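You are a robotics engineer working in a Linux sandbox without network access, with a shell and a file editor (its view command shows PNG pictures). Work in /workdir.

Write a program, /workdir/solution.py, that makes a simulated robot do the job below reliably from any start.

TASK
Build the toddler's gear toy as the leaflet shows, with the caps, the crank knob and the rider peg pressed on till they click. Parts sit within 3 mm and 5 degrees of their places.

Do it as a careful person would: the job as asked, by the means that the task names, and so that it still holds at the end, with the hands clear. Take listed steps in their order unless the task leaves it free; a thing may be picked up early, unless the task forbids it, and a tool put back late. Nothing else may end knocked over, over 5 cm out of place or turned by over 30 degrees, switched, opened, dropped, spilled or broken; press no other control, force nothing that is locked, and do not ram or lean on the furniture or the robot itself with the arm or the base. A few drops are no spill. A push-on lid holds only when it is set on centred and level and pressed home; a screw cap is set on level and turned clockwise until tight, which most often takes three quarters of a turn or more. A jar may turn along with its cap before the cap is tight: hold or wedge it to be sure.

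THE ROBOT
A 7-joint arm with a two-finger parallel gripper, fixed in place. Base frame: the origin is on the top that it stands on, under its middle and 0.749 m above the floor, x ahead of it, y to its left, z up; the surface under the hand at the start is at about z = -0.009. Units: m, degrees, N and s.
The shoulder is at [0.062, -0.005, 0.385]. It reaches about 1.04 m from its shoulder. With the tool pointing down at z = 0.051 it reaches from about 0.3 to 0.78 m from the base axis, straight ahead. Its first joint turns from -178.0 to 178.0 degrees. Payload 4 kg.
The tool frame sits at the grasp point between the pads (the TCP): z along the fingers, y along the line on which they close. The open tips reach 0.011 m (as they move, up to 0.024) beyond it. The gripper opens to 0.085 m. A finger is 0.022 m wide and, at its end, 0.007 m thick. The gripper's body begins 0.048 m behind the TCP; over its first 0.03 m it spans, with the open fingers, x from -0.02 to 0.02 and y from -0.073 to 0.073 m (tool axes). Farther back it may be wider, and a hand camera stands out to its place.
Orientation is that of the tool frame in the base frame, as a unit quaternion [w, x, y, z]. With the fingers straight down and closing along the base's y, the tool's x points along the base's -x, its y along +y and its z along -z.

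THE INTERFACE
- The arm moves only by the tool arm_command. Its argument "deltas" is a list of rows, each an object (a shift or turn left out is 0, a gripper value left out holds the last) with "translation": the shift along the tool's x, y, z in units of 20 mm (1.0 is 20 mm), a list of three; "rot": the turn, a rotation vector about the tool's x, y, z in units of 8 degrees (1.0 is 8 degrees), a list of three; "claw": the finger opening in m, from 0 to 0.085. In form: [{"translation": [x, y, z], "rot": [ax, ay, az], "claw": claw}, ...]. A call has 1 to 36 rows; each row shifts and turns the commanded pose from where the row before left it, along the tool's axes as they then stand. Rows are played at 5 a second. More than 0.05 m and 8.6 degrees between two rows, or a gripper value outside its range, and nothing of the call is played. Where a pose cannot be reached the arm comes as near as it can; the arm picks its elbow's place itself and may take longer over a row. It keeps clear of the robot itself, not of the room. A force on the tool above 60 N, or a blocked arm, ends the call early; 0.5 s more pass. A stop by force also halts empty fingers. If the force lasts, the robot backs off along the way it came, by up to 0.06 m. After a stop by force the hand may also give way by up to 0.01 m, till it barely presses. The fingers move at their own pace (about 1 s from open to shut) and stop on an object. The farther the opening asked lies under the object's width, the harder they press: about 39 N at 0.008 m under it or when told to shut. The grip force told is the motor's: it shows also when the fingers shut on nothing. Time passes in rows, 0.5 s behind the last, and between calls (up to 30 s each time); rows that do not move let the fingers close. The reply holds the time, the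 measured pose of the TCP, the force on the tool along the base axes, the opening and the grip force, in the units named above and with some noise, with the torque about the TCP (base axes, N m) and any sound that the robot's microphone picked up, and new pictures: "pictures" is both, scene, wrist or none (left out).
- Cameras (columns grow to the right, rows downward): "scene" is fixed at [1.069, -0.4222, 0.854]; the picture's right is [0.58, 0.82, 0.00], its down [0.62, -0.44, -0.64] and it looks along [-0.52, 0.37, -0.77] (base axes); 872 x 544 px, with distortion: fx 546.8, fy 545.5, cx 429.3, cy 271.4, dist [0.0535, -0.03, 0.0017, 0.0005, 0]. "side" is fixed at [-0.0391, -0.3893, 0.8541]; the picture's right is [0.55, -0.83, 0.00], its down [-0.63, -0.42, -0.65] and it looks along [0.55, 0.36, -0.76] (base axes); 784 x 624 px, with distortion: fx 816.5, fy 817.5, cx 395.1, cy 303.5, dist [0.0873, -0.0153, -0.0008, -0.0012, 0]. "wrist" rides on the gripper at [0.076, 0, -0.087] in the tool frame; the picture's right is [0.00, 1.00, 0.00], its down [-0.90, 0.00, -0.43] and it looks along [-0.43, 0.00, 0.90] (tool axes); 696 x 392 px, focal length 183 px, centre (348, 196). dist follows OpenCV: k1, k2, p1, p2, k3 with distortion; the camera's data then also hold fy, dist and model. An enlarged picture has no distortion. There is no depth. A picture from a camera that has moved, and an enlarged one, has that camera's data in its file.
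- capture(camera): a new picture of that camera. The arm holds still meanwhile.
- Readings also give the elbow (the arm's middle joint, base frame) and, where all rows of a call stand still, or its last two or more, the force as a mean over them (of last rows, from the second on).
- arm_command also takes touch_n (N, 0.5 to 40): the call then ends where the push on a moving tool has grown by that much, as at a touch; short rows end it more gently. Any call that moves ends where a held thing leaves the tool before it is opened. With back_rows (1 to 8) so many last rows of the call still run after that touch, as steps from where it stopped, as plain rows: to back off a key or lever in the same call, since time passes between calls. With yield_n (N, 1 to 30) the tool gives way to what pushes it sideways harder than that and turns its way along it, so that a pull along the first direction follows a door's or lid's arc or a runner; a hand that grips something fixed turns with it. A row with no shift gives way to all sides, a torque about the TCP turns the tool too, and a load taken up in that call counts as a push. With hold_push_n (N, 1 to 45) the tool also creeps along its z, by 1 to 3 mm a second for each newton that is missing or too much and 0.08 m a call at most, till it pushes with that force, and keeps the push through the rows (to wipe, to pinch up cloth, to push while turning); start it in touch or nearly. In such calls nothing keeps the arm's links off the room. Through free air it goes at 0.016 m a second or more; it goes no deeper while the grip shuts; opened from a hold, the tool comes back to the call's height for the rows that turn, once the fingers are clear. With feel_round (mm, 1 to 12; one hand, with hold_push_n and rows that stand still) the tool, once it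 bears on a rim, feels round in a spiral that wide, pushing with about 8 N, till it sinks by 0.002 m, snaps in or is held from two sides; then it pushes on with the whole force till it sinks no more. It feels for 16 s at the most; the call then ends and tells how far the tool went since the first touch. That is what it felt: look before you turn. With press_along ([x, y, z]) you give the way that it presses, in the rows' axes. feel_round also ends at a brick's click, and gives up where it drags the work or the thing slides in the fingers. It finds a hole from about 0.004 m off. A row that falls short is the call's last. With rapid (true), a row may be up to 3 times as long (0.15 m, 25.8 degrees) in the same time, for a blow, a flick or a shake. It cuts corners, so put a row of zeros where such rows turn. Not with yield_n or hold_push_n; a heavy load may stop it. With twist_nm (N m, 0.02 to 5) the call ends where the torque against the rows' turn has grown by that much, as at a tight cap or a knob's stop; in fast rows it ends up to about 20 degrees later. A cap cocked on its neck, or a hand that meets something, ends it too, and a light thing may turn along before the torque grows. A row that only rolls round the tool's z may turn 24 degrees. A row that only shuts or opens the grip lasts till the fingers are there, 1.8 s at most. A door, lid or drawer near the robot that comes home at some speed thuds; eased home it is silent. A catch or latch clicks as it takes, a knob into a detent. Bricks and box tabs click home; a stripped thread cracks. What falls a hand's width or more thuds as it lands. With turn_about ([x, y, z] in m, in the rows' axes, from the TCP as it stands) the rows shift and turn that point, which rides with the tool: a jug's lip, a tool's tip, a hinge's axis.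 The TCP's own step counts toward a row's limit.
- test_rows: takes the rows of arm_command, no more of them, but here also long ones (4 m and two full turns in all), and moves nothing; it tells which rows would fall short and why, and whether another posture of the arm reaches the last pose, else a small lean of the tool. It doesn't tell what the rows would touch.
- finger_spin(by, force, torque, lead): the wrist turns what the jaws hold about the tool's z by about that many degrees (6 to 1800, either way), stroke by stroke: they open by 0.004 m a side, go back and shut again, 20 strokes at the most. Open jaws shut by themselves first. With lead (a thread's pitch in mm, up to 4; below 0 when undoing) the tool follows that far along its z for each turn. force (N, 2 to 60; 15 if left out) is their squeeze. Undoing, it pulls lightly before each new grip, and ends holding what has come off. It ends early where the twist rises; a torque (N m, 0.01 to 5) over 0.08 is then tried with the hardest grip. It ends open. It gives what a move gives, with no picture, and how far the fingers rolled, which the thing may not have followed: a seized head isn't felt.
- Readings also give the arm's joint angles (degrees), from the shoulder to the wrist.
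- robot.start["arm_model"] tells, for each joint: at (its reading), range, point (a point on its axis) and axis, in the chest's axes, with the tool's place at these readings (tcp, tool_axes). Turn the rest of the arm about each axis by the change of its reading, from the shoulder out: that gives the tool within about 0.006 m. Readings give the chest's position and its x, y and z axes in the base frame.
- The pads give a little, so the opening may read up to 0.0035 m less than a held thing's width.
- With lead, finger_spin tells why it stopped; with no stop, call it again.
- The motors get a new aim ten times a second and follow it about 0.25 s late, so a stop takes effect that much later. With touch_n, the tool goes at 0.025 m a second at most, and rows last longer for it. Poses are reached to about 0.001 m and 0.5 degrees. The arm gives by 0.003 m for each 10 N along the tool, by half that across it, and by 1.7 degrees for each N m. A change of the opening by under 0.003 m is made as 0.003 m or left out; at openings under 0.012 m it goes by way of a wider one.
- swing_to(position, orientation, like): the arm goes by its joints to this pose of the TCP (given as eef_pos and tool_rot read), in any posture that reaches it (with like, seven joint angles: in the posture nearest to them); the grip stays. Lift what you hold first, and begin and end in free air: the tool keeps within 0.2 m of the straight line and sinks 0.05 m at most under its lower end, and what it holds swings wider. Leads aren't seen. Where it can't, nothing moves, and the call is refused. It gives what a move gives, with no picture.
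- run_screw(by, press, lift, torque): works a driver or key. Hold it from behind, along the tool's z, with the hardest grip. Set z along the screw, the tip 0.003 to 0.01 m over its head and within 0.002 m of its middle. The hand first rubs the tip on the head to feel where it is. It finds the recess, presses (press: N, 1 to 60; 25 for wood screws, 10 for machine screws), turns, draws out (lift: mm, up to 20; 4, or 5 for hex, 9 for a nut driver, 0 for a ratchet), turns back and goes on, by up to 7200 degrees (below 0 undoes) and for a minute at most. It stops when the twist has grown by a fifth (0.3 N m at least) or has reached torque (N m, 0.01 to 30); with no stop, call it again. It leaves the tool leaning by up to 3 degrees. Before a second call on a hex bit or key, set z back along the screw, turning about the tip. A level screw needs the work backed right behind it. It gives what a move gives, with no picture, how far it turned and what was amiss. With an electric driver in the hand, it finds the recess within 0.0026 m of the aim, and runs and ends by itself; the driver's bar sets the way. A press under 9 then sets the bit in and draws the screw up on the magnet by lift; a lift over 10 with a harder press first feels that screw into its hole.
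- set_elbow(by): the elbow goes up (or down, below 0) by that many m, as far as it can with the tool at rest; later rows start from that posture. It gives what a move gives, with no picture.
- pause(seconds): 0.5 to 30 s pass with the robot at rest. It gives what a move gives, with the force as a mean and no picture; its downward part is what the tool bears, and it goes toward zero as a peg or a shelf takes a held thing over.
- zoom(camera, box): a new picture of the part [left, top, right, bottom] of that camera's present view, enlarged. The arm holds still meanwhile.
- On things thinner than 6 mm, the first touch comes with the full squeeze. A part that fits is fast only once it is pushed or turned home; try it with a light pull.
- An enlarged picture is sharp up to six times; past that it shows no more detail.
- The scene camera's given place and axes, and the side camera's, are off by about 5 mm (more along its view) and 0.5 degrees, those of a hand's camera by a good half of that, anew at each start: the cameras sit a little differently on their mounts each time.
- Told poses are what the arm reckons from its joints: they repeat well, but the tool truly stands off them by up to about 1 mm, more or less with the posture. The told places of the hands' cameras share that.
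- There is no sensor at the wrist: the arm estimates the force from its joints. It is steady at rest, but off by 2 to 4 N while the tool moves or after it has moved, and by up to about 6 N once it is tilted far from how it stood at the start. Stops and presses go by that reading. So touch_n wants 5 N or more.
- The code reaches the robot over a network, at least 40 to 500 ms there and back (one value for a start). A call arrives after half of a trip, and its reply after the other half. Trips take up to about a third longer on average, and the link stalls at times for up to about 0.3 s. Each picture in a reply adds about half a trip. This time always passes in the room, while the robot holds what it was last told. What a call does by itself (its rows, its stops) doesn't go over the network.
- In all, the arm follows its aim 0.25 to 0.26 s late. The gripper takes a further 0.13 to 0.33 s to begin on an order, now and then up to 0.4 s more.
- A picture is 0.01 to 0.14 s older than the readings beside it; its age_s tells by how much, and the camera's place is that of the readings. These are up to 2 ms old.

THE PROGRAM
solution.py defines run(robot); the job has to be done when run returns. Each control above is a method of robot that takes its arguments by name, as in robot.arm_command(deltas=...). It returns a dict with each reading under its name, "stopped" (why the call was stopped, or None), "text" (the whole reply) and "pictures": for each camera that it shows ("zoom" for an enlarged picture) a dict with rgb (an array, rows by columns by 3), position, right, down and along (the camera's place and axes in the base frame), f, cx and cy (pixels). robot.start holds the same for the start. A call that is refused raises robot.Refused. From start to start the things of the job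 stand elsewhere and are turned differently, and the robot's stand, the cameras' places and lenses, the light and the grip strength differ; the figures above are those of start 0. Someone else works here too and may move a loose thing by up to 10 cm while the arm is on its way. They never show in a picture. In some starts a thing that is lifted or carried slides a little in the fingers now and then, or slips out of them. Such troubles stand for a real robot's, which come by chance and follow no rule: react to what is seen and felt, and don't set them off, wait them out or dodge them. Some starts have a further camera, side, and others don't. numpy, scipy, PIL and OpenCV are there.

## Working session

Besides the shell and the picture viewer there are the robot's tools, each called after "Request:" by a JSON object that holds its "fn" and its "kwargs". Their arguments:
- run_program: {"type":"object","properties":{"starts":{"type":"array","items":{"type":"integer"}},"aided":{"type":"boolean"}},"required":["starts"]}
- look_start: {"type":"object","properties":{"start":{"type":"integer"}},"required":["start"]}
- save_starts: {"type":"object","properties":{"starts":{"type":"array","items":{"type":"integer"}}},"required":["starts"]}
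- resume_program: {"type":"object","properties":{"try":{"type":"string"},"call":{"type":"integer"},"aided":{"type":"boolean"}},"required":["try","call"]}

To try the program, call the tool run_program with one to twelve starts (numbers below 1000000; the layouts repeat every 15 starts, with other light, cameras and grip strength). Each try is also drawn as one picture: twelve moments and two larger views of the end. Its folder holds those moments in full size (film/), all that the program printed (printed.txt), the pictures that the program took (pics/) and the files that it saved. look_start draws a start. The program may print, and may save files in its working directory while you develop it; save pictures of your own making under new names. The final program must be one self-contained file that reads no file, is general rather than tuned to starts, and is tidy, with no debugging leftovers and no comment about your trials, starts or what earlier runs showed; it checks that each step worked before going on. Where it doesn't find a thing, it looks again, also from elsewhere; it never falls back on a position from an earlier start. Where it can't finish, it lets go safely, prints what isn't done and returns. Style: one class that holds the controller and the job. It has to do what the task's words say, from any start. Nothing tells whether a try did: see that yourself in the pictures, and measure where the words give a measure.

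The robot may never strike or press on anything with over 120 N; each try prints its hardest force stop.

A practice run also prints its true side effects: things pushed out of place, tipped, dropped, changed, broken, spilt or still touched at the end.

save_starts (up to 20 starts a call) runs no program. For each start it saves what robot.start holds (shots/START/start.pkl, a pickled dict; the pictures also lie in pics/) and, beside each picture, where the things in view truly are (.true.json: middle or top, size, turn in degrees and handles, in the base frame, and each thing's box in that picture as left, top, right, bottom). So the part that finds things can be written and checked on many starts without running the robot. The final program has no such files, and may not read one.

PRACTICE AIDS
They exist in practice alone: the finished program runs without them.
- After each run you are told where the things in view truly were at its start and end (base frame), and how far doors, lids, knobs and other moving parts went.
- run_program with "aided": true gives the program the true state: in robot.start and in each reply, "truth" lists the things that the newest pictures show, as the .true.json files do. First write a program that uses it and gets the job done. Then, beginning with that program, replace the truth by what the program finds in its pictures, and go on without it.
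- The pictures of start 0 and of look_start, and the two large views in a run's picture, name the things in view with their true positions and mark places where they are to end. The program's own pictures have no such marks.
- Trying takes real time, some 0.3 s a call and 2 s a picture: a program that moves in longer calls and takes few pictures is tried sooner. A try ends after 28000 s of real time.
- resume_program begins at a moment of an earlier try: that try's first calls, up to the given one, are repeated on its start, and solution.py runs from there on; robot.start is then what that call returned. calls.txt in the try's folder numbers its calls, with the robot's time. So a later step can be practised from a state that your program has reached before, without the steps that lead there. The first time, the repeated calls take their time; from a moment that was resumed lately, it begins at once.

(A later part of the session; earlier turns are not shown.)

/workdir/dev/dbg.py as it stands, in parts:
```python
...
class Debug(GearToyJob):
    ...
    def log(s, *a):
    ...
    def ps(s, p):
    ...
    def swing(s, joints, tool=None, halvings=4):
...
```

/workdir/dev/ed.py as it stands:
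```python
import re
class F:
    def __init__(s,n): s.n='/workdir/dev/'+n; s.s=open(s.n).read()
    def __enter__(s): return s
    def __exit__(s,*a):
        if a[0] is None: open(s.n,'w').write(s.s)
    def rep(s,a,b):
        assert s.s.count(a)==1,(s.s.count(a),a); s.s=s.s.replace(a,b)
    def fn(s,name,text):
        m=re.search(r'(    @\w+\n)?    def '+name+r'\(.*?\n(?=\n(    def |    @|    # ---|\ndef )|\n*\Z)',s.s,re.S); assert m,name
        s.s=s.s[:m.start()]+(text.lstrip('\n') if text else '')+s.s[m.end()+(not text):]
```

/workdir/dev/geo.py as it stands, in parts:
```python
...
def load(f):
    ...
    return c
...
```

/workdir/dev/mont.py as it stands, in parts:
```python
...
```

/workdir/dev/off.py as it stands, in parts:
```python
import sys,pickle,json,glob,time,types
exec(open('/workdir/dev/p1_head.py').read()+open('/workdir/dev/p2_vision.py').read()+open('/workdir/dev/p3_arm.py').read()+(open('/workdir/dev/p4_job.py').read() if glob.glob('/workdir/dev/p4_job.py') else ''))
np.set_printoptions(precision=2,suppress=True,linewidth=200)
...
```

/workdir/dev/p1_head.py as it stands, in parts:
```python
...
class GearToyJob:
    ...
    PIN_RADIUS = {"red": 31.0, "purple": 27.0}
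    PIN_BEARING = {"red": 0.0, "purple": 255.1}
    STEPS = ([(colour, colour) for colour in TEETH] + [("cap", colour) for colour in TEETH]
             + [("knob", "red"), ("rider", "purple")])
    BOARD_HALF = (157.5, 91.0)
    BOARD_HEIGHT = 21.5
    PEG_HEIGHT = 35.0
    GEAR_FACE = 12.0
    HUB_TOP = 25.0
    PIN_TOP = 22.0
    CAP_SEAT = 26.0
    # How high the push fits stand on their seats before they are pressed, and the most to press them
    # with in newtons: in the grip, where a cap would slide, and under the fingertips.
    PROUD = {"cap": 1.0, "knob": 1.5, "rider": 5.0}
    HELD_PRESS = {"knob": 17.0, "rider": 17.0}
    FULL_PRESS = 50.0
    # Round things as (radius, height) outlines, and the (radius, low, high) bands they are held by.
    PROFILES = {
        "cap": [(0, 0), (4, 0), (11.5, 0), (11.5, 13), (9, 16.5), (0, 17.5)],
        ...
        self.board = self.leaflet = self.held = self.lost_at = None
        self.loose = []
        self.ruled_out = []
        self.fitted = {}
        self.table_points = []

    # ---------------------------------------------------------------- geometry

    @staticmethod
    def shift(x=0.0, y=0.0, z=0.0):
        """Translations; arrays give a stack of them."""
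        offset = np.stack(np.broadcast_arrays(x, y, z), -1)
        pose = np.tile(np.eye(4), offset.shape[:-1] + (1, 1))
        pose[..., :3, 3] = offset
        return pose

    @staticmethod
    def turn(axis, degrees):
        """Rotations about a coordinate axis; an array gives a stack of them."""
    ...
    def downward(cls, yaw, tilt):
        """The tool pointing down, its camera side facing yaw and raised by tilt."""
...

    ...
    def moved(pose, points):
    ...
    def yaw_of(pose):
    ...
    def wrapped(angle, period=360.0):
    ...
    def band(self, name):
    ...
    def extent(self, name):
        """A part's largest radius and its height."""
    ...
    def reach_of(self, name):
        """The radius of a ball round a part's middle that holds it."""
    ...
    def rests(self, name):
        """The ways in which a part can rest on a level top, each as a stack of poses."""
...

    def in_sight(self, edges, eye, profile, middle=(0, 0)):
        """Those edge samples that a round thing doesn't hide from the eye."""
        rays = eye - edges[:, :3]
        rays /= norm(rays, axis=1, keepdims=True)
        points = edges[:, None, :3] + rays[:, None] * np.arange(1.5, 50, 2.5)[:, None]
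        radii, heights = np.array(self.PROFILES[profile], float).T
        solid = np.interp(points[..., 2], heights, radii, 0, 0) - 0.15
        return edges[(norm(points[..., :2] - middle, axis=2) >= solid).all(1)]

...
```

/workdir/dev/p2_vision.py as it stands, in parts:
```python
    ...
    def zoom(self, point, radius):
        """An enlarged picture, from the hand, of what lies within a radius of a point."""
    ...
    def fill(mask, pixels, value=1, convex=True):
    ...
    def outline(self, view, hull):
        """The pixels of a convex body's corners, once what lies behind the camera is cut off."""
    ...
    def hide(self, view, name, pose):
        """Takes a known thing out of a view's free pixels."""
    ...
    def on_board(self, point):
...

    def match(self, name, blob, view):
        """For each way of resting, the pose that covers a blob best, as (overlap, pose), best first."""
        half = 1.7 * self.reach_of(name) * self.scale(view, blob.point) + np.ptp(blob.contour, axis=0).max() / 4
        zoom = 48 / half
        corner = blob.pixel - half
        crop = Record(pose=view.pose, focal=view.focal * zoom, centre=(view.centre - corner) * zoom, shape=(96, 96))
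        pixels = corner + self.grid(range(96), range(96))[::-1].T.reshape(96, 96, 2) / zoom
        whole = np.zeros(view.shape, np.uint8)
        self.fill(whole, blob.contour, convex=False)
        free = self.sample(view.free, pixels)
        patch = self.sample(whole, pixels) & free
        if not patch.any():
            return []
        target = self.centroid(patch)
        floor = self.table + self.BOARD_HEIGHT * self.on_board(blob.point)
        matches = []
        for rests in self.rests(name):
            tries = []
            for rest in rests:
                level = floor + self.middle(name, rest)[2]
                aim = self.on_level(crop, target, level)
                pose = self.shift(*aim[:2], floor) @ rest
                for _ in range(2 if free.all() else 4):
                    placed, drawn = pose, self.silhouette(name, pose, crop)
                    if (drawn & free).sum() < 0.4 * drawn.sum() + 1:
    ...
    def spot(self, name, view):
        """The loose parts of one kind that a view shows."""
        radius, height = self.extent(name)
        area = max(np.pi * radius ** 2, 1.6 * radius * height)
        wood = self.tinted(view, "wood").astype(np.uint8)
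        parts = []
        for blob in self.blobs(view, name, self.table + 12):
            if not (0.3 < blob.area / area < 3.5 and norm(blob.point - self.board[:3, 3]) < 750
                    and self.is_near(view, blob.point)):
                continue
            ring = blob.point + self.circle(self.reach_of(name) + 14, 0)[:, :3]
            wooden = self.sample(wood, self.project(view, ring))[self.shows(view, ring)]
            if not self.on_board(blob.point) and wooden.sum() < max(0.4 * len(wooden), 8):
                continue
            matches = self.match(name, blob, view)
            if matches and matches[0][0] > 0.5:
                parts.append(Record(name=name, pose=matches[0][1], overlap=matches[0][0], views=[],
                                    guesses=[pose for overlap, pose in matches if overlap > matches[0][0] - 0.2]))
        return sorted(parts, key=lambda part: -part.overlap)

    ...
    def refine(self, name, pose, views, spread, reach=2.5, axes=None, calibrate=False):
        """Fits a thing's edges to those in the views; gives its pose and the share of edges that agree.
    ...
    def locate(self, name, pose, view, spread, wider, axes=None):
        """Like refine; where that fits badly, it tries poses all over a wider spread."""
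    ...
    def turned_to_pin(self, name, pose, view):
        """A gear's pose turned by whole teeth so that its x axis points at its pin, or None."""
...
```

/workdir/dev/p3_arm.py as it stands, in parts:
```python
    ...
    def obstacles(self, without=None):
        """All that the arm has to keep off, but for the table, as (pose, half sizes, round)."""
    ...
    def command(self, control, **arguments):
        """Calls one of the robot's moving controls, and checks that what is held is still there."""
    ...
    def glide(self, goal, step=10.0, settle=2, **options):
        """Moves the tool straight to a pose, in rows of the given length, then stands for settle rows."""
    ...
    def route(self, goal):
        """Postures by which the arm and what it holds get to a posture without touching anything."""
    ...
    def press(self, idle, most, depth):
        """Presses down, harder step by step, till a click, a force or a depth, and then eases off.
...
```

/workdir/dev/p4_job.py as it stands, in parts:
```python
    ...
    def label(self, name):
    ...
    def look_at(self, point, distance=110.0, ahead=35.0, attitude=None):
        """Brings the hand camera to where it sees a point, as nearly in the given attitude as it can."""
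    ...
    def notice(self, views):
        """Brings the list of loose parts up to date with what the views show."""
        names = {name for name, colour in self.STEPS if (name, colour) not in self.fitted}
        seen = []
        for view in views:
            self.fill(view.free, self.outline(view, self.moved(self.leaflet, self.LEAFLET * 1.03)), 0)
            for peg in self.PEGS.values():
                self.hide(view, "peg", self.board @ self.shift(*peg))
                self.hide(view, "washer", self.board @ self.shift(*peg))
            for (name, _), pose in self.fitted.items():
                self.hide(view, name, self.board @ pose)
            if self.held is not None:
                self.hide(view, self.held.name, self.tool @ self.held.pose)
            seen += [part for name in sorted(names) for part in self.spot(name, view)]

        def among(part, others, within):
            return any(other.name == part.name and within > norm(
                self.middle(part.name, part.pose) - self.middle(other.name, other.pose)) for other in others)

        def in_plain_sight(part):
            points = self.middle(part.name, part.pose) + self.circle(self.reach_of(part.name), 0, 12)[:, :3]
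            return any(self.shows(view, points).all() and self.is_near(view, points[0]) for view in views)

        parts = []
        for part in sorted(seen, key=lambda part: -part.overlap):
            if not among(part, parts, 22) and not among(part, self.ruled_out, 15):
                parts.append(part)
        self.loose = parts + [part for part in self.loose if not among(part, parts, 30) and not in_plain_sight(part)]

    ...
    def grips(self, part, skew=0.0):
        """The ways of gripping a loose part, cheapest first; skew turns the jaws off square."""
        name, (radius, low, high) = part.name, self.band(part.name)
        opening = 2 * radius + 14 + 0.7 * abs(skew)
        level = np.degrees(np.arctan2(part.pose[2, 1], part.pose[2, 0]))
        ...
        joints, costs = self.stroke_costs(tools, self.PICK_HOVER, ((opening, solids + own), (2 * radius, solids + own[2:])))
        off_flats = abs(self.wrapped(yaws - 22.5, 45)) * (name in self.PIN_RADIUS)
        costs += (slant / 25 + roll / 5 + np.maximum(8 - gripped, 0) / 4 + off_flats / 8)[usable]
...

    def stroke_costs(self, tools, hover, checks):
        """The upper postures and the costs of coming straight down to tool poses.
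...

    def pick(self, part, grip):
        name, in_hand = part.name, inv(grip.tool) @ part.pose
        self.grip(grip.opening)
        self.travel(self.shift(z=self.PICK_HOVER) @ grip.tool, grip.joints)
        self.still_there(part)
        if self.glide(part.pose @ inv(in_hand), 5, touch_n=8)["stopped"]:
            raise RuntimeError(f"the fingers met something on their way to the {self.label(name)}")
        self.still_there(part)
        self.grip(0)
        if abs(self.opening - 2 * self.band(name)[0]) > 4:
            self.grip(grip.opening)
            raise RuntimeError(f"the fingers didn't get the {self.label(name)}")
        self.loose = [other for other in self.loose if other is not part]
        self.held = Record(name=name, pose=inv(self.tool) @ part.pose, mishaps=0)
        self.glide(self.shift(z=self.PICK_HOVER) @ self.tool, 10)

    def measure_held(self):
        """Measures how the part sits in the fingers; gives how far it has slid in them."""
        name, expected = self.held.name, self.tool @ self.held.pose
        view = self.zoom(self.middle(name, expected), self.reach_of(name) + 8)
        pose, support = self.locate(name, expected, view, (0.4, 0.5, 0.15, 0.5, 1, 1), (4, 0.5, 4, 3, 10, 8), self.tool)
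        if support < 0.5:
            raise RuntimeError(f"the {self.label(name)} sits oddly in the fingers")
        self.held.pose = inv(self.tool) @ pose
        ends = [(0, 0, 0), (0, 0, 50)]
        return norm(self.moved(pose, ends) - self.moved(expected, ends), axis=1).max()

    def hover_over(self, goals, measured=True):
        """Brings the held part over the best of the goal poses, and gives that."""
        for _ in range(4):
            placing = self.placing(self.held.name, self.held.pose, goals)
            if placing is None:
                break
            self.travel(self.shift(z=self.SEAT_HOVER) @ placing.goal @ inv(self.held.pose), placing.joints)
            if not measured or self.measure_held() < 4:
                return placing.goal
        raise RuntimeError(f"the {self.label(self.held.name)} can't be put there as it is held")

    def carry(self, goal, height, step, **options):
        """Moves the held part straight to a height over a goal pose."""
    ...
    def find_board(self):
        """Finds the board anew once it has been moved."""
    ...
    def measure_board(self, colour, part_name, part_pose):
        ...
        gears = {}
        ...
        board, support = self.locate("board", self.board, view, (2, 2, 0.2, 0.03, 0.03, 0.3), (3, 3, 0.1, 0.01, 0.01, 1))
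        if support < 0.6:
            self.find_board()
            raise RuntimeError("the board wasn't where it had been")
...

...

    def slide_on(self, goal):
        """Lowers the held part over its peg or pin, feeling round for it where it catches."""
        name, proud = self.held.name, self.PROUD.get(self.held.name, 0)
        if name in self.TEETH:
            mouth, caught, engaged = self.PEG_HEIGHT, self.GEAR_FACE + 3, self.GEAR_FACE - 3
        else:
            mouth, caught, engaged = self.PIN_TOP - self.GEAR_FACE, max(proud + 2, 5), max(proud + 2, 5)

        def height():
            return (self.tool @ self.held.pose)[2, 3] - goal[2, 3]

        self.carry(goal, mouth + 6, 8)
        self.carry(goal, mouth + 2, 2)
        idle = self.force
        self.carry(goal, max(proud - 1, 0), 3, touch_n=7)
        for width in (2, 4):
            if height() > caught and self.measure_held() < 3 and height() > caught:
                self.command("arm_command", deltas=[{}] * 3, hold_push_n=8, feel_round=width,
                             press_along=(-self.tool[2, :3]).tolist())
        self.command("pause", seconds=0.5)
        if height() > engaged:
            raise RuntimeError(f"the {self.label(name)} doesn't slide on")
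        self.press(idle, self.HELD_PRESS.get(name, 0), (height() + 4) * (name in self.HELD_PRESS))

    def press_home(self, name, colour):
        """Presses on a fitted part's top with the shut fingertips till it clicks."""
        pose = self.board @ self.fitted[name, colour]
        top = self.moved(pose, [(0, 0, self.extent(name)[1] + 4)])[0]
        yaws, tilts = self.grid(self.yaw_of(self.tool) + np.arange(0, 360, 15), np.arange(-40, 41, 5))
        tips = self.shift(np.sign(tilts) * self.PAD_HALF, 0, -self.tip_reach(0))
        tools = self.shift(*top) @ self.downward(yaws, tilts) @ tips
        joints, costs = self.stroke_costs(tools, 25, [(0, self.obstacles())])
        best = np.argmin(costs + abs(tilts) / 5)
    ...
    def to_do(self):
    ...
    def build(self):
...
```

```bash
cd /workdir/runs; cat > ../dev/yaws.py <<'E'
import sys,glob,pickle,numpy as np
for d in sys.argv[1:]:
    fs=sorted(glob.glob(d+'/state*.pkl'),key=lambda f:int(f.split('state')[-1][:-4]))
    out=[]
    for f in fs:
        s=pickle.load(open(f,'rb'))['fitted']
        y=lambda c:np.degrees(np.arctan2(s[c,c][1,0],s[c,c][0,0]))
        if ('red','red') in s: out.append(f"{len(s)}:{y('red'):.0f}"+(f"/{y('purple')+104.9:.0f}" if ('purple','purple') in s else ''))
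    print(d,' '.join(out))
E
python3 ../dev/yaws.py 016_*; cat > ../dev/sh <<'E'
#!/bin/bash
/workdir/dev/lg $1 $2 $3 400 | grep -v -E "/swing|/travel" | sed -E 's/(put_on|fit_part|do_step)\///g; s/stopped in row/TOUCH/; s/the force on the tool changed by as much a//;s/the tool went since the first touch//; s/it sank and bears again, or is held from t/sank/; s/ g [0-9.]+//' | cut -c1-${4:-150}
E
chmod +x ../dev/sh; ../dev/sh 016_start6 34 62; grep -c HALVED 016*/log.txt | tr '\n' ' '
```

```text
016_start1 1:0 2:0 3:0 4:0 5:0 6:0/-1 7:0/-1 8:0/-1 9:0/-1 10:0/-1 11:0/-1 12:0/-1 13:0/-1
016_start10 1:-0 2:-0 3:-0 4:-0 5:-0 6:-0/-0 7:-0/-0 8:-0/-0 9:-0/-0 10:-0/-0 11:-0/-0 12:-0/-0 13:0/-0
016_start12 1:-0 2:-0 2:-0 3:-0 4:0 5:0 6:0/-7 7:-0/-7 8:-0/-7 9:0/-7 10:0/-7 11:0/-7 12:0/-7 13:0/-7
016_start13 1:0 2:-8 3:-9 3:-9 4:-9 5:-9 6:-9/-9 7:-9/-9 8:-8/-9 9:-8/-9 10:-9/-9 11:-9/-10 12:-9/-10 13:-9/-10
016_start14 1:-0 2:-0 3:-9 4:-10 5:-10 6:-10/8 7:-9/8 8:-9/8 9:-9/8 10:-9/8 11:-9/8 12:-9/8 13:-9/8
016_start4 1:-1 2:-1 3:-0 4:-0 5:-0 6:-0/-3 7:-0/-3 8:-1/-3 9:-1/-3 10:-1/-3 11:-1/-3 12:-1/-3 13:-1/-3
016_start5 1:0 2:-0 3:-0 4:-0 5:-0 6:-0/-0 7:0/-0 8:-0/-0 9:-0/-0 10:-0/-1 11:-0/-0 12:-0/-0 13:-0/-0
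016_start6 1:2 2:2 3:2 4:2 5:2 6:2/6 7:1/6 8:1/6 8:1/6 9:1/6 10:1/6 11:1/6 12:1/6 13:1/6
016_start9 1:1 2:-3 3:-3 4:-3 4:-3 5:-3 5:-3 6:-3/9 7:-3/9 8:-3/9 9:-3/9 10:-3/9 11:-3/9 12:-3/9 12:-3/9 13:-3/9
[41 94] o010 measure_board board sup 0.96 [367.42 -159.72 19.22] yaw -57.7 lean 0.0 d [-1.36 0.08 0.04] [-0. -0. -0.01] 
[45 99] o011 hover_over/measure_held red sup 0.79 [304.56 -86.23 65.81] yaw -58.2 lean 2.0 d [-0.4 -1.45 0.52] [-1.58 1.07 -0.47] 
[46 101] slide_on/glide [307. -79.5 101.] sl 28 F [-0.44 -0.34 0.19] o 25.6 
[47 103] slide_on/glide [308.1 -78.6 96.8] sl 28 F [-0.22 -0.2 -0.25] o 25.6 
[48 106] slide_on/glide [308.5 -79.5 71.7] sl 28 F [0.2 -0.6 -1.7] o 25.6 TOUCH 11: the force on the tool changed by as much 
[49 107] slide_on [308.7 -79.6 71.9] sl 28 F [0.84 -2.41 -1.01] o 25.6 
[49 107] !!!!! the red gear doesn't slide on
[50 110] persist/recover/glide [307.4 -78.7 112.1] sl 28 F [-0.3 0.49 -1.19] o 25.6 
[52 110] notice ['scene', 'side'] 0.5s blue 412,168 0.88; cap 257,211 0.97; cap 417,-4 0.96; cap 550,-69 0.96; cap 622,-201 0.95; cap 546,36 0.93; cap
[52 110] ===== red red
[56 116] o012 measure_board board sup 0.96 [366.9 -159.24 19.3] yaw -57.7 lean 0.0 d [-0.52 0.48 0.08] [-0. -0. -0.02] 
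[59 120] o013 hover_over/measure_held red sup 0.81 [304.27 -84.34 65.25] yaw -57.5 lean 0.5 d [-0.19 -0.06 -0.] [-0.5 0.39 -0.06] 
[60 122] slide_on/glide [307.2 -78.6 101.1] sl 27 F [-0.06 0.33 0.06] o 25.6 
[61 124] slide_on/glide [306.7 -78.8 97.3] sl 27 F [0.44 0.67 0.2] o 25.6 
[62 127] slide_on/glide [307.2 -79.4 68.2] sl 27 F [1.2 -1.4 0.4] o 26.0 TOUCH 13: the force on the tool changed by as much 
016_start1/log.txt:2 016_start10/log.txt:0 016_start12/log.txt:0 016_start13/log.txt:0 016_start14/log.txt:0 016_start4/log.txt:0 016_start5/log.txt:0 016_start6/log.txt:0 016_start9/log.txt:6 
```

```bash
cd /workdir/runs; ../dev/sh 016_start6 63 69; echo; ../dev/sh 016_start9 174 194;echo; ../dev/sh 016_start9 267 292 | grep -v notice
```

```text
[63 129] slide_on [307.3 -79.4 68.] sl 27 F [0.59 -2.06 0.53] o 26.0 
[64 130] release/grip [307. -78.9 67.9] sl 27 F [0.84 -0.5 0.71] o 34.1 
[65 133] release/glide [306.9 -78.6 114.3] sl 27 F [-1.19 -0.07 -0.63] o 34.1 
[66 133] o014 measure_board board sup 0.97 [367.5 -159.96 19.27] yaw -57.8 lean 0.0 d [0.6 -0.73 -0.03] [0. 0. -0.04] 
[67 133] o015 check_seated red sup 0.98 [304.84 -85.86 18.21] yaw -56.0 lean 0.7 d [0.18 -0.71 -9.] [-0.49 -0.05 1.59] WIDE
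[67 133] ===== yellow yellow

[175 354] o048 measure_board board sup 0.92 [403.95 -0.54 20.03] yaw -35.9 lean 0.0 d [-0.43 0.19 -0.15] [-0.01 0. 0.11] 
[178 358] o049 hover_over/measure_held orange sup 0.76 [450.01 -74.3 65.88] yaw 9.8 lean 0.3 d [0.31 0.44 -0.01] [-0.29 -0.16 -0.23] WIDE
[179 361] slide_on/glide [448.8 -75.2 99.2] sl 0 F [1.07 0.61 0.21] o 27.2 
[180 363] slide_on/glide [449.2 -75.3 95.2] sl 1 F [0.34 0.02 0.43] o 27.2 
[181 366] slide_on/glide [450.8 -74.7 67.] sl 1 F [1.5 2.3 0.] o 25.9 TOUCH 13: the force on the tool changed by as much 
[182 368] slide_on [450.8 -74.8 67.1] sl 1 F [1.54 2.35 0.13] o 25.9 
[183 370] release/grip [449.9 -75.5 67.2] sl 0 F [1.6 0.64 -0.12] o 34.0 
[184 372] release/glide [450.1 -75.2 113.] sl 0 F [1.62 1.25 -1.98] o 34.0 
[185 372] o050 measure_board board sup 0.88 [404.01 0.41 20.14] yaw -36.0 lean 0.1 d [0.07 0.95 0.11] [-0. 0. -0.06] 
[186 372] o051 check_seated orange sup 0.91 [448.79 -73.52 29.08] yaw -0.7 lean 4.3 d [-2.31 0.12 0.19] [0.77 4.55 -10.55] WIDE
[186 372] !!!!! the orange gear doesn't sit right
[188 372] notice ['scene', 'side'] 0.1s cap 295,337 0.95; cap 407,275 0.95; cap 548,71 0.94; cap 327,-103 0.94; cap 738,-193 0.92; cap 442,-232 0.96; 
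[188 372] ===== orange orange
[191 379] notice ['wrist'] 0.1s cap 443,-230 0.96; cap 402,271 0.92; cap 547,73 0.91; cap 295,337 0.95; cap 327,-103 0.94; cap 738,-193 0.92; knob 205
[192 379] o052 find/measure orange sup 0.40 [449.6 -74.12 20.1] yaw -0.9 lean 0.0 d [0.39 0.03 0.09] [0. -0. -0.94] 
[192 379] o053 find/measure orange sup 1.00 [448.7 -73.79 28.83] yaw -0.8 lean 5.5 d [-0.51 0.36 8.82] [1.62 5.24 -0.83] WIDE
[192 379] choose orange [448.7 -73.79 28.83] yaw -0.8 lean 5.5 tool [452.21 -74.9 67.09] yaw -23.4 lean 174.5 cost 0.9 direct 0.9s
[193 383] pick/grip [398.1 -59.8 143.4] sl 10 F [0.11 0.64 0.66] o 41.9 

[267 515] o068 measure_board board sup 0.88 [403.09 0.45 20.1] yaw -36.0 lean 0.1 d [-1.2 -0.14 0.05] [0. 0. 0.1] 
[270 519] o069 hover_over/measure_held purple sup 0.95 [508.03 -30.86 65.64] yaw -131.9 lean 0.4 d [0.34 -0.43 0.08] [0.2 -0.07 -0.27] 
[271 521] slide_on/glide [507.1 -27.9 101.7] sl 8 F [0.76 0.98 -0.75] o 25.9 
[272 523] slide_on/glide [506.9 -27.8 97.1] sl 8 F [-0.76 1.04 0.87] o 25.9 
[273 526] slide_on/glide [508. -28.1 70.7] sl 8 F [2.3 -0.5 -0.9] o 25.9 TOUCH 11: the force on the tool changed by as much 
[274 528] slide_on [507.9 -28.1 70.7] sl 8 F [2.51 -1.29 -0.56] o 25.9 
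[274 528] !!!!! the purple gear doesn't slide on
[275 531] persist/recover/glide [506.9 -27.7 111.1] sl 8 F [0.81 0.73 -1.55] o 25.9 
[277 531] ===== purple purple
[280 536] o070 measure_board board sup 0.88 [402.81 0.55 20.08] yaw -35.9 lean 0.1 d [-0.28 0.1 -0.02] [0. 0. 0.05] 
[283 540] o071 hover_over/measure_held purple sup 0.95 [507.36 -30.49 65.77] yaw -131.7 lean 0.1 d [0. 0.15 0.12] [-0.03 -0.01 -0.04] 
[284 542] slide_on/glide [506.5 -27.2 101.4] sl 8 F [0.51 1.3 -0.25] o 25.9 
[285 544] slide_on/glide [506.8 -28.7 97.2] sl 7 F [0.4 0.81 0.07] o 25.9 
[286 548] slide_on/glide [507.6 -28.6 60.8] sl 8 F [0.54 1.43 0.4] o 25.9 
[287 549] slide_on [507.6 -28.6 60.8] sl 8 F [0.42 1.43 0.11] o 25.9 
[288 551] release/grip [507.7 -28.6 60.8] sl 8 F [0.64 1.38 -0.07] o 34.0 
[289 554] release/glide [507.5 -27.3 106.5] sl 8 F [0.65 -0.12 -0.55] o 34.0 
[290 554] o072 measure_board board sup 0.87 [403.71 0.1 20.12] yaw -35.9 lean 0.1 d [0.9 -0.45 0.04] [0. 0. 0.03] 
[291 554] o073 check_seated purple sup 0.96 [507.74 -31.13 20.88] yaw -131.6 lean 0.1 d [-0.25 0.03 0.1] [0.17 0.21 -0.11] 
[291 554] ===== cap red
```

```bash
cd /workdir/runs; for d in 016_*; do echo -n "$d: "; awk '/===== cap/{exit} /=====/{printf " | %s", substr($4,1,1)} /pick\/grip|release\/grip|slide_on/{for(i=1;i<=NF;i++) if($i=="o" && $(i+1)<30 && $(i+1)!=l) {printf " %s", $(i+1); l=$(i+1)}}' $d/log.txt; echo; done; ../dev/sh 016_start9 566 590 | grep -v notice;  ../dev/lg 016_start13 119 134 170 | grep -v notice
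```

```text
016_start1:  | r 26.1 | y | b 28.1 | g 27.7 | o | p 26.1
016_start10:  | r 26.1 | y 28.1 | b 26.1 | g | o 28.1 | p 26.1
016_start12:  | r 26.0 | y 27.6 | b | b 26.8 26.0 | g 27.2 | o | p 26.0
016_start13:  | r 25.9 25.5 | y 27.4 25.9 | b 28.1 | g 25.9 | g 27.8 25.9 | o | p
016_start14:  | r 26.0 | y 27.2 26.0 | b 28.0 | g 27.2 | o 28.0 | p 26.0
016_start4:  | r 26.0 | y 27.9 | b 27.6 | g 26.0 | o 26.8 26.0 | p
016_start5:  | r 26.0 | y 27.6 27.1 | b 26.0 | g 27.6 | o 26.0 | p 25.6 26.0
016_start6:  | r 26.0 25.6 | r 26.0 | y 27.9 | b | g 27.2 26.0 | o | p
016_start9:  | r 25.9 25.6 | y 27.2 25.9 | b | g 28.1 | o 27.2 25.9 | o 27.2 25.9 | p | p
[566 1054] o159 hover_over/measure_held knob sup 0.90 [340.02 27.76 77.57] yaw -24.4 lean 1.0 d [-0.09 -0.2 0.04] [-0.65 0.21 -0.46] 
[567 1054] o160 measure_board board sup 0.58 [402.85 -1.26 19.82] yaw -36.0 lean 0.1 d [0.11 -2.37 0.09] [0. 0.01 -0.14] WIDE
[575 1067] o161 measure_board/find_board board sup 0.81 [402.71 -1.61 19.91] yaw -36.0 lean 0.0 d [-1.07 0.69 -0.1] [0. 0.01 0.89] 
[575 1067] !!!!! the board wasn't where it had been
[577 1067] ===== knob red
[580 1073] o162 hover_over/measure_held knob sup 0.88 [340.6 25.32 77.53] yaw -39.1 lean 0.6 d [0.13 -0.18 0.05] [-0.25 -0.35 0.] 
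[581 1073] o163 measure_board board sup 0.62 [402.87 -1.38 20.01] yaw -36.2 lean 0.0 d [0.17 0.23 0.09] [0. 0.01 -0.15] WIDE
[582 1077] slide_on/glide [349.5 18.3 101.6] sl 18 F [2.05 1.64 -1.11] o 23.2 
[583 1079] slide_on/glide [349.2 18.8 97.3] sl 17 F [0.71 1.39 0.34] o 23.2 
[584 1081] slide_on/glide [349.4 18.3 86.5] sl 17 F [2.32 1.35 1.7] o 23.2 
[585 1083] slide_on [349.4 18.3 86.5] sl 17 F [2.35 1.41 1.85] o 23.2 
[586 1084] slide_on/press/bear_down [349.7 18.3 86.4] sl 17 F [1.84 1.32 6.59] o 23.2 
[587 1086] slide_on/press/bear_down [350.2 18.6 86.1] sl 18 F [1.63 1.22 11.86] o 23.2 
[588 1088] slide_on/press/bear_down [350.5 18.5 85.] sl 18 F [0.78 -0.2 15.43] o 23.2 ['heard: snap']
[589 1089] slide_on/press/bear_down [350.7 18. 85.2] sl 17 F [0.37 1.95 -0.43] o 23.2 
[590 1091] release/grip [350.7 18. 85.2] sl 17 F [0.68 1.47 -0.98] o 31.7 
[119 199] o034 pick/still_there green sup 0.74 [590.92 -440.83 -2.31] yaw 0.1 lean 0.0 d [-0.42 0.06 -0.09] [-0.02 -0.03 0.15] 
[119 199] o035 pick/still_there green sup 0.74 [591.11 -440.88 -2.3] yaw -0.0 lean 0.1 d [0.2 -0.05 0.01] [-0.03 -0.03 -0.1] 
[120 203] fit_part/pick/glide [590.7 -441.6 35.8] sl 0 F [-0.71 -0.56 -0.55] o 41.4 g 0.1 
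[121 203] o036 pick/still_there green sup 0.76 [591.05 -440.81 -2.3] yaw -0.0 lean 0.1 d [-0.06 0.07 0.] [-0.02 -0.02 0.04] 
[121 203] o037 pick/still_there green sup 0.80 [590.86 -440.67 -2.75] yaw 0.0 lean 0.2 d [-0.19 0.14 -0.45] [-0.04 -0.05 0.03] 
[122 205] fit_part/pick/grip [590.8 -441.7 36.] sl 0 F [-0.65 -0.56 -0.29] o 25.9 g 47.8 
[123 207] fit_part/pick/glide [590.1 -441.3 85.8] sl 0 F [-1.07 0.2 -0.82] o 25.9 g 48.4 
[124 210] travel/swing/swing [584.7 -346.3 117.] sl 1 F [-0.5 -1.7 -0.5] o 0.0 g 35.8 [-33 59 2 64 -2 56 -37] the held thing left the tool; the commanded pose is now the 
[124 210] !!!!! the green gear slipped out of the fingers
[127 214] travel/swing/swing [529.7 -314.1 159.3] sl 10 F [0.2 -1.4 -0.5] o 0.0 g 36.1 [-34 44 0 92 -2 35 6] 
[128 215] recover/look_at/travel [529.6 -314.3 158.9] sl 10 F [0.08 -1.31 -0.73] o 0.0 g 35.4 
[129 215] ===== green green
[130 217] travel/swing/swing [557.6 -332.2 112.2] sl 10 F [-0.9 -1.7 0.1] o 0.0 g 36.1 [-34 52 1 86 -2 33 6] 
[131 218] find/look_at/travel [557.5 -332.2 112.3] sl 10 F [-0.96 -1.69 -0.13] o 0.0 g 35.4 
[133 218] o038 find/measure green sup 0.95 [604.03 -359.91 -2.21] yaw 21.2 lean 0.0 d [-0.06 -0.16 -0.06] [0. -0.01 1.16] 
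[133 218] choose green [604.03 -359.91 -2.21] yaw 21.2 lean 0.0 tool [604.02 -359.92 36.23] yaw -12.6 lean 180.0 cost 0.5 direct 1.2s
[134 222] fit_part/pick/grip [557.5 -332.1 112.3] sl 10 F [-0.92 -1.67 -0.09] o 42.5 g 0.1 
```

```bash
cd /workdir/runs/016_start9; python3 ../../dev/mont.py . 2 0.9 o160.jpg o163.jpg; grep -E "^\[(567|581) " log.txt | cut -c1-150; cd ..; for k in "measure_board board" "measure_held" "check_seated" "find/measure" "still_there"; do echo -n "$k: "; cat 016*/log.txt | grep "$k" | grep -o "sup [0-9.]*" | cut -c5- | sort -n | head -14 | tr '\n' ' '; echo; done
```

```text
[567 1054]   o159 put_on/measure_board red sup 0.94 [315.9   45.73  19.7 ] yaw -39.0 lean 0.1 d [-0.01 -2.09 -0.01] [-0.01 -0.   -0.15] 
[567 1054]   o159 put_on/measure_board yellow sup 0.86 [387.59  64.89  20.45] yaw 17.2 lean 0.1 d [ 0.1  -2.01 -0.01] [-0.   -0.   -0.13] 
[567 1054]   o159 put_on/measure_board blue sup 0.91 [402.58   5.46  20.74] yaw -33.3 lean 0.1 d [-0.09 -2.17 -0.  ] [-0.   -0.    0.11] 
[567 1054]   o160 put_on/measure_board board sup 0.58 [402.85  -1.26  19.82] yaw -36.0 lean 0.1 d [ 0.11 -2.37  0.09] [ 0.    0.01 -0.14] WIDE
[581 1073]   o162 put_on/measure_board red sup 0.95 [316.13  45.85  19.92] yaw -38.9 lean 0.0 d [-0.71  1.08 -0.  ] [-0.01  0.    0.2 ] 
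[581 1073]   o162 put_on/measure_board yellow sup 0.94 [387.54  65.18  19.92] yaw 17.2 lean 0.0 d [ 0.52  0.3  -0.  ] [-0.   -0.    0.13] 
[581 1073]   o162 put_on/measure_board blue sup 0.88 [402.31   5.49  19.91] yaw -33.4 lean 0.0 d [ 0.54 -0.2  -0.  ] [-0.   -0.   -0.06] 
[581 1073]   o163 put_on/measure_board board sup 0.62 [402.87  -1.38  20.01] yaw -36.2 lean 0.0 d [0.17 0.23 0.09] [ 0.    0.01 -0.15] WIDE
measure_board board: 0.58 0.62 0.69 0.70 0.71 0.72 0.75 0.75 0.77 0.77 0.77 0.77 0.77 0.78 
measure_held: 0.61 0.67 0.71 0.71 0.72 0.72 0.74 0.75 0.76 0.76 0.77 0.78 0.79 0.79 
check_seated: 0.69 0.72 0.74 0.75 0.78 0.79 0.80 0.81 0.82 0.82 0.83 0.83 0.84 0.85 
find/measure: 0.01 0.01 0.01 0.01 0.02 0.02 0.11 0.11 0.11 0.13 0.18 0.22 0.23 0.23 
still_there: 0.00 0.10 0.48 0.54 0.55 0.56 0.58 0.60 0.61 0.63 0.63 0.63 0.65 0.65 
```

View /workdir/tmp/m.png

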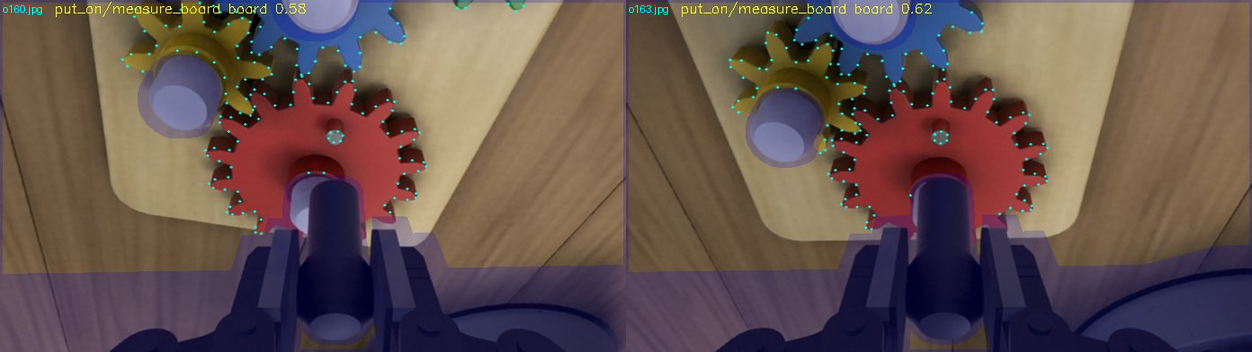

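```bash
cd /workdir/dev; cp p*.py dbg.py bak/; cat > e1.py <<'E'
from ed import F
with F('p1_head.py') as f:
    f.rep('''    HUB_TOP = 25.0
''', '''    HUB_TOP = 25.0
    HUB_FLATS, HUB_CORNERS = 26.0, 28.1
''')
    f.rep('''    def in_sight(''', '''    def tumbled(self, name):
        """Poses for a part that lies tilted, with its middle 15 mm over the origin."""
        gear = name in self.TEETH
        heights = np.linspace(1, 0.45 if gear else -1, 110 if gear else 300)
        bearings = self.turn(self.Z, np.arange(len(heights)) * 137.5)
        poses = bearings @ self.turn(self.Y, np.degrees(np.arccos(heights))) @ inv(bearings)
        poses = (poses[:, None] @ self.rests(name)[0][::2]).reshape(-1, 4, 4)
        return self.shift(z=15) @ poses @ self.shift(z=-self.extent(name)[1] / 2)

    def in_sight(''')
with F('p2_vision.py') as f:
    f.rep('''    def match(self, name, blob, view):
        """For each way of resting, the pose that covers a blob best, as (overlap, pose), best first."""''',
          '''    def match(self, name, blob, view, ways):
        """Of each stack of poses, the one that covers a blob best, as (overlap, pose), best first."""''')
    f.rep('for rests in self.rests(name):', 'for rests in ways:')
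    f.rep('matches = self.match(name, blob, view)', 'matches = self.match(name, blob, view, self.rests(name))')
    f.rep('''                parts.append(Record(name=name, pose=matches[0][1], overlap=matches[0][0], views=[],
''', '''                parts.append(Record(name=name, pose=matches[0][1], overlap=matches[0][0], views=[], blob=blob,
''')
    f.rep('''    @staticmethod
    def is_near(''', '''    def without_lookalikes(self, view, name):
        """A copy of a view that leaves out the known things which have a part's colour."""
        view = Record(**{**vars(view), "free": view.free.copy()})
        self.fill(view.free, self.outline(view, self.moved(self.leaflet, self.LEAFLET * 1.03)), 0)
        if self.held is not None:
            self.hide(view, self.held.name, self.tool @ self.held.pose)
        for colour, peg in self.PEGS.items():
            if (name, colour) in self.fitted:
                self.hide(view, name, self.board @ self.fitted[name, colour])
            elif name in ("cap", colour):
                self.hide(view, "peg" if name == "cap" else "washer", self.board @ self.shift(*peg))
        return view

    @staticmethod
    def sight_axes(view, point):
        """Axes with z along a view's line of sight to a point."""
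        x, y, z = view.pose[:3, 3] - point
        axes = np.eye(4)
        axes[:3, :3] = Rotation.from_euler("yz", [np.arctan2(np.hypot(x, y), z), np.arctan2(y, x)]).as_matrix()
        return axes

    @staticmethod
    def is_near(''')
with F('p4_job.py') as f:
    f.rep('''        seen = []
        for view in views:
            self.fill(view.free, self.outline(view, self.moved(self.leaflet, self.LEAFLET * 1.03)), 0)
            for peg in self.PEGS.values():
                self.hide(view, "peg", self.board @ self.shift(*peg))
                self.hide(view, "washer", self.board @ self.shift(*peg))
            for (name, _), pose in self.fitted.items():
                self.hide(view, name, self.board @ pose)
            if self.held is not None:
                self.hide(view, self.held.name, self.tool @ self.held.pose)
            seen += [part for name in sorted(names) for part in self.spot(name, view)]
''', '''        seen = [part for view in views for name in sorted(names)
                for part in self.spot(name, self.without_lookalikes(view, name))]
''')
    f.fn('measure', '''
    def close_up(self, part, margin):
        """An enlarged picture of a loose part and a margin round it."""
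        view = self.zoom(self.middle(part.name, part.pose), self.reach_of(part.name) + margin)
        return self.without_lookalikes(view, part.name)

    def measure(self, part):
        """Measures a loose part in an enlarged picture; tells whether it is what it seemed to be."""
        name, middle = part.name, self.middle(part.name, part.pose)
        view = self.close_up(part, 22)
        near = [other for other in self.spot(name, view) if norm((self.middle(name, other.pose) - middle)[:2]) < 30]
        fits = [self.refine(name, guess, [view], (3, 3, 0.2, 0.1, 0.1, 8)) for guess in (near + [part])[0].guesses]
        pose, support = max(fits, key=lambda fit: fit[1])
        part.views, part.tilted = [view], support < 0.75 or self.on_board(middle)
        if part.tilted:
            guesses = [part.pose] + [pose for pose, _ in fits]
            if near:
                guesses += [pose for _, pose in self.match(name, near[0].blob, view, self.tumbled(name)[:, None])[:8]]
            axes = self.sight_axes(view, middle)
            fits = [self.locate(name, guess, view, (3, 3, 10, 5, 5, 8), (2, 2, 14, 7, 7, 6), axes) for guess in guesses]
            best = max(fits, key=lambda fit: fit[1])
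            part.tilted = best[1] > support + 0.05
            pose, support = best if part.tilted else (pose, support)
        pose = self.turned_to_pin(name, pose, view)
        if support < 0.62 or pose is None:
            return False
        part.pose = pose
        if part.tilted:
            self.look_at(self.middle(name, pose), attitude=self.downward(self.yaw_of(self.tool), -20))
        return not part.tilted or self.measure_again(part)

    def measure_again(self, part):
        """Measures a loose part more closely with a new picture; tells whether it is still there."""
        view, middle = self.close_up(part, 8), self.middle(part.name, part.pose)
        if part.tilted:
            axes, spread = self.sight_axes(part.views[0], middle), (2, 2, 4, 4, 4, 2)
            pose, support = self.locate(part.name, part.pose, view, spread, (2, 2, 6, 6, 6, 3), axes)
        else:
            axes, spread = None, (2, 2, 1, 0.1, 0.1, 2)
            pose, support = self.locate(part.name, part.pose, view, (2, 2, 0.2, 0.1, 0.1, 2), (2, 2, 1, 0.1, 0.1, 3))
        if support < 0.6 or norm(self.middle(part.name, pose) - middle) > (12 if part.tilted else 5):
            return False
        part.views.append(view)
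        part.pose = self.refine(part.name, pose, part.views[-2:], spread, 1.0, axes)[0]
        return True
''')
    f.fn('still_there', '')
    f.fn('pick', '''
    def pick(self, part, grip):
        """Grips a loose part and lifts it, checking on the way that it hasn't been moved."""
        name, in_hand = part.name, inv(grip.tool) @ part.pose
        self.grip(grip.opening)
        self.travel(self.shift(z=self.PICK_HOVER) @ grip.tool, grip.joints)
        if not self.measure_again(part):
            raise RuntimeError(f"the {self.label(name)} isn't where it was seen")
        if self.glide(part.pose @ inv(in_hand), 5, touch_n=8)["stopped"]:
            raise RuntimeError(f"the fingers met something on their way to the {self.label(name)}")
        if not self.measure_again(part):
            raise RuntimeError(f"the {self.label(name)} isn't between the fingers")
        self.grip(0)
        if name in self.TEETH:
            self.square_up(part, grip.opening)
        if abs(self.opening - 2 * self.band(name)[0]) > 4:
            self.grip(grip.opening)
            raise RuntimeError(f"the fingers didn't get the {self.label(name)}")
        self.loose = [other for other in self.loose if other is not part]
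        self.held = Record(name=name, pose=inv(self.tool) @ part.pose, mishaps=0)
        self.glide(self.shift(z=self.PICK_HOVER) @ self.tool, 10)

    def square_up(self, part, opening):
        """Grips a gear anew till the pads lie on two of its hub's eight flats, where it can't twist."""
        flats, misfit, turned, grip = np.arange(-22, 23), 0.0, 0, inv(part.pose) @ self.tool
        for _ in range(3):
            if not self.HUB_FLATS + 0.4 < self.opening < self.HUB_CORNERS + 1:
                return
            widths = self.HUB_CORNERS * np.cos(np.radians(22.5 - abs(self.wrapped(flats - turned, 45))))
            misfit = misfit + (widths - self.opening) ** 2
            turned = flats[misfit.argmin()]
            tool = part.pose @ self.turn(self.Z, turned) @ grip
            if np.isinf(self.stroke_costs(tool[None], self.PICK_HOVER, [(opening, self.obstacles(part))])[1][0]):
                return
            self.grip(opening)
            self.glide(tool)
            self.grip(0)
''')
    f.rep('''        off_flats = abs(self.wrapped(yaws - 22.5, 45)) * (name in self.PIN_RADIUS)''',
          '''        off_flats = abs(self.wrapped(yaws - 22.5, 45)) * (name in self.TEETH)''')
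    f.rep('''        if support < 0.6:
            self.find_board()''', '''        if support < (0.35 if gears else 0.6):
            self.find_board()''')
    f.fn('slide_on', '''
    def slide_on(self, goal):
        """Lowers the held part over its peg or pin, feeling round for it where it catches."""
        name, proud = self.held.name, self.PROUD.get(self.held.name, 0)
        if name in self.TEETH:
            mouth, engaged = self.PEG_HEIGHT, self.GEAR_FACE + 3
        else:
            mouth, engaged = self.PIN_TOP - self.GEAR_FACE, max(proud + 2, 5)

        def height():
            return (self.tool @ self.held.pose)[2, 3] - goal[2, 3]

        self.carry(goal, mouth + 6, 8)
        self.carry(goal, mouth + 2, 2)
        idle = self.force
        self.carry(goal, max(proud - 1, 0), 3, touch_n=7)
        for width in (2, 4):
            if height() > engaged and self.measure_held() < 3:
                self.command("arm_command", deltas=[{}] * 3, hold_push_n=8, feel_round=width,
                             press_along=(-self.tool[2, :3]).tolist())
        for twist in (0, 0.1, -0.1):
            if name in self.TEETH and 4 < height() < engaged:
                self.glide(self.shift(z=engaged - 1 - height()) @ self.tool)
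                self.measure_held()
                meshing = goal @ self.turn(self.Z, twist * 360 / self.TEETH[name])
                self.carry(meshing, engaged - 1, 2)
                self.carry(meshing, 0, 3, touch_n=7)
        self.command("pause", seconds=0.5)
        if height() > engaged:
            raise RuntimeError(f"the {self.label(name)} doesn't slide on")
        self.press(idle, self.HELD_PRESS.get(name, 0), (height() + 4) * (name in self.HELD_PRESS))
''')
E
python3 e1.py; cat > x3.py <<'E'


class Dropper(Debug):
    """Practice harness: opens the fingers part of the way along a carry."""
    ATTEMPTS = 6
    def do_step(s, name, colour):
        if (name, colour) not in s.__dict__.setdefault('seen_steps', {}):
            if not hasattr(s, 'dice'): s.dice = np.random.default_rng(int(abs(s.board[0, 3]) * 1000))
            s.seen_steps[name, colour] = s.dice.random() < {'cap': .5, 'knob': .8, 'rider': .8}.get(name, .5)
        return super().do_step(name, colour)
    def travel(s, tool, joints):
        if s.held is not None and s.seen_steps.get(s.step):
            s.seen_steps[s.step] = False
            path = s.route(joints); u = s.dice.uniform(.3, 1) * (len(path) - 1); k = int(u)
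            for q in path[1:k + 1]: s.swing(q)
            s.swing(path[k] + (u - k) * (path[k + 1] - path[k]))
            s.log('DROP', s.held.name, s.ps(s.tool @ s.held.pose), s.on_board(s.tool[:3, 3])); print('DROP', s.held.name, s.calls, end='; ')
            s.grip(s.opening + 6); s.grip(0)
        super().travel(tool, joints)
    def persist(s, action, *a):
        import io, contextlib
        out = io.StringIO()
        with contextlib.redirect_stdout(out): r = super().persist(action, *a)
        print(re.sub(r'\d+ Trouble: the [a-z ]* slipped out of the fingers.\n', '', out.getvalue()).replace('Trouble: the ', ''), end='')
        return r


def run(robot):
    job = Dropper(robot)
    job.build()
    print('END', 14 - len(job.to_do()), 'of 14, t', job.t, 'calls', job.calls)
E
./mk.sh dbg.py x3.py; cat off.py
```

```text
1666 ../solution.py
import sys,pickle,json,glob,time,types
exec(open('/workdir/dev/p1_head.py').read()+open('/workdir/dev/p2_vision.py').read()+open('/workdir/dev/p3_arm.py').read()+(open('/workdir/dev/p4_job.py').read() if glob.glob('/workdir/dev/p4_job.py') else ''))
np.set_printoptions(precision=2,suppress=True,linewidth=200)
def job(s):
    st=pickle.load(open(f'/workdir/shots/{s}/start.pkl','rb')); return GearToyJob(types.SimpleNamespace(start=st))
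def pic(run,n):
    f=glob.glob(f'/workdir/runs/{run}/pics/{n:03d}_*.png')[0]; d=json.load(open(f[:-4]+'.json')); d['rgb']=cv2.imread(f)[...,::-1]; return d
def wview(j,run,n,opening=85):
    j.opening=opening; return j.view_of(pic(run,n),'wrist')
def draw(j,name,pose,v,fn,k=2,edges=None):
    im=v.rgb.copy(); im[v.free==0]=im[v.free==0]*.7+(0,0,60); im=cv2.resize(im,None,fx=k,fy=k,interpolation=cv2.INTER_CUBIC).clip(0,255).astype(np.uint8)
    e=j.edges(name,pose,v) if edges is None else edges
    for p in j.project(v,j.moved(pose,e[:,:3])): cv2.circle(im,tuple(np.round(((p+.5)*k-.5)*16).astype(int)),16,(0,255,255),-1,cv2.LINE_AA,4)
    cv2.imwrite(fn,im[...,::-1])
import re,os
class Run:
    """a finished try: pictures by call number, logged fits and states"""
    def __init__(r,name):
        r.name=name; d=r.d=f'/workdir/runs/{name}'
        calls=[int(l.split()[0]) for l in open(d+'/calls.txt') if 'zoom' in l or 'capture' in l]
        pics=sorted(int(os.path.basename(f).split('_')[0]) for f in glob.glob(d+'/pics/*.png') if not os.path.basename(f).startswith('000'))
        r.pic=dict(zip(calls,pics)); r.fits=[]; r.at={}; o=85; q=None
        for l in open(d+'/log.txt'):
            m=re.match(r'\[(\d+) ',l)
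            if not m: continue
            n=int(m[1]); m=re.search(r' o ([\d.]+) g [-\d.]+ (\[[^\]\']*\])?',l)
            if m: o=float(m[1]); q=np.array(m[2][1:-1].split(),float) if m[2] else q
            r.at[n]=r.at[n+1]=(o,q)
            m=re.search(r'o(\d+) (\S+) (\w+) sup ([\d.]+) \[([^\]]*)\] yaw (\S+) lean (\S+)',l)
            if m: r.fits.append(Record(call=n,o=m[1],who=m[2],name=m[3],sup=float(m[4]),p=np.array(m[5].split(),float),yaw=float(m[6]),lean=float(m[7])))
        r.states=sorted(int(f.split('state')[-1][:-4]) for f in glob.glob(d+'/state*'))
    def job(r,n):
        j=GearToyJob(types.SimpleNamespace(start=pickle.load(open(r.d+'/start.pkl','rb'))))
        k=[s for s in r.states if s<n]
        if k: j.__dict__.update(pickle.load(open(f'{r.d}/state{k[-1]}.pkl','rb')))
        if n in r.at:
            j.opening,q=r.at[n]; j.joints=j.joints if q is None else q
        return j
    def view(r,j,n,cam='wrist'):
        if n in r.at:
            j.opening,q=r.at[n]; j.joints=j.joints if q is None else q
        if cam!='wrist': j.tool=j.forward(j.joints[None])[2][0]
        v=j.view_of(pic(r.name,r.pic[n]),cam); j.tool=v.tool; return v
```

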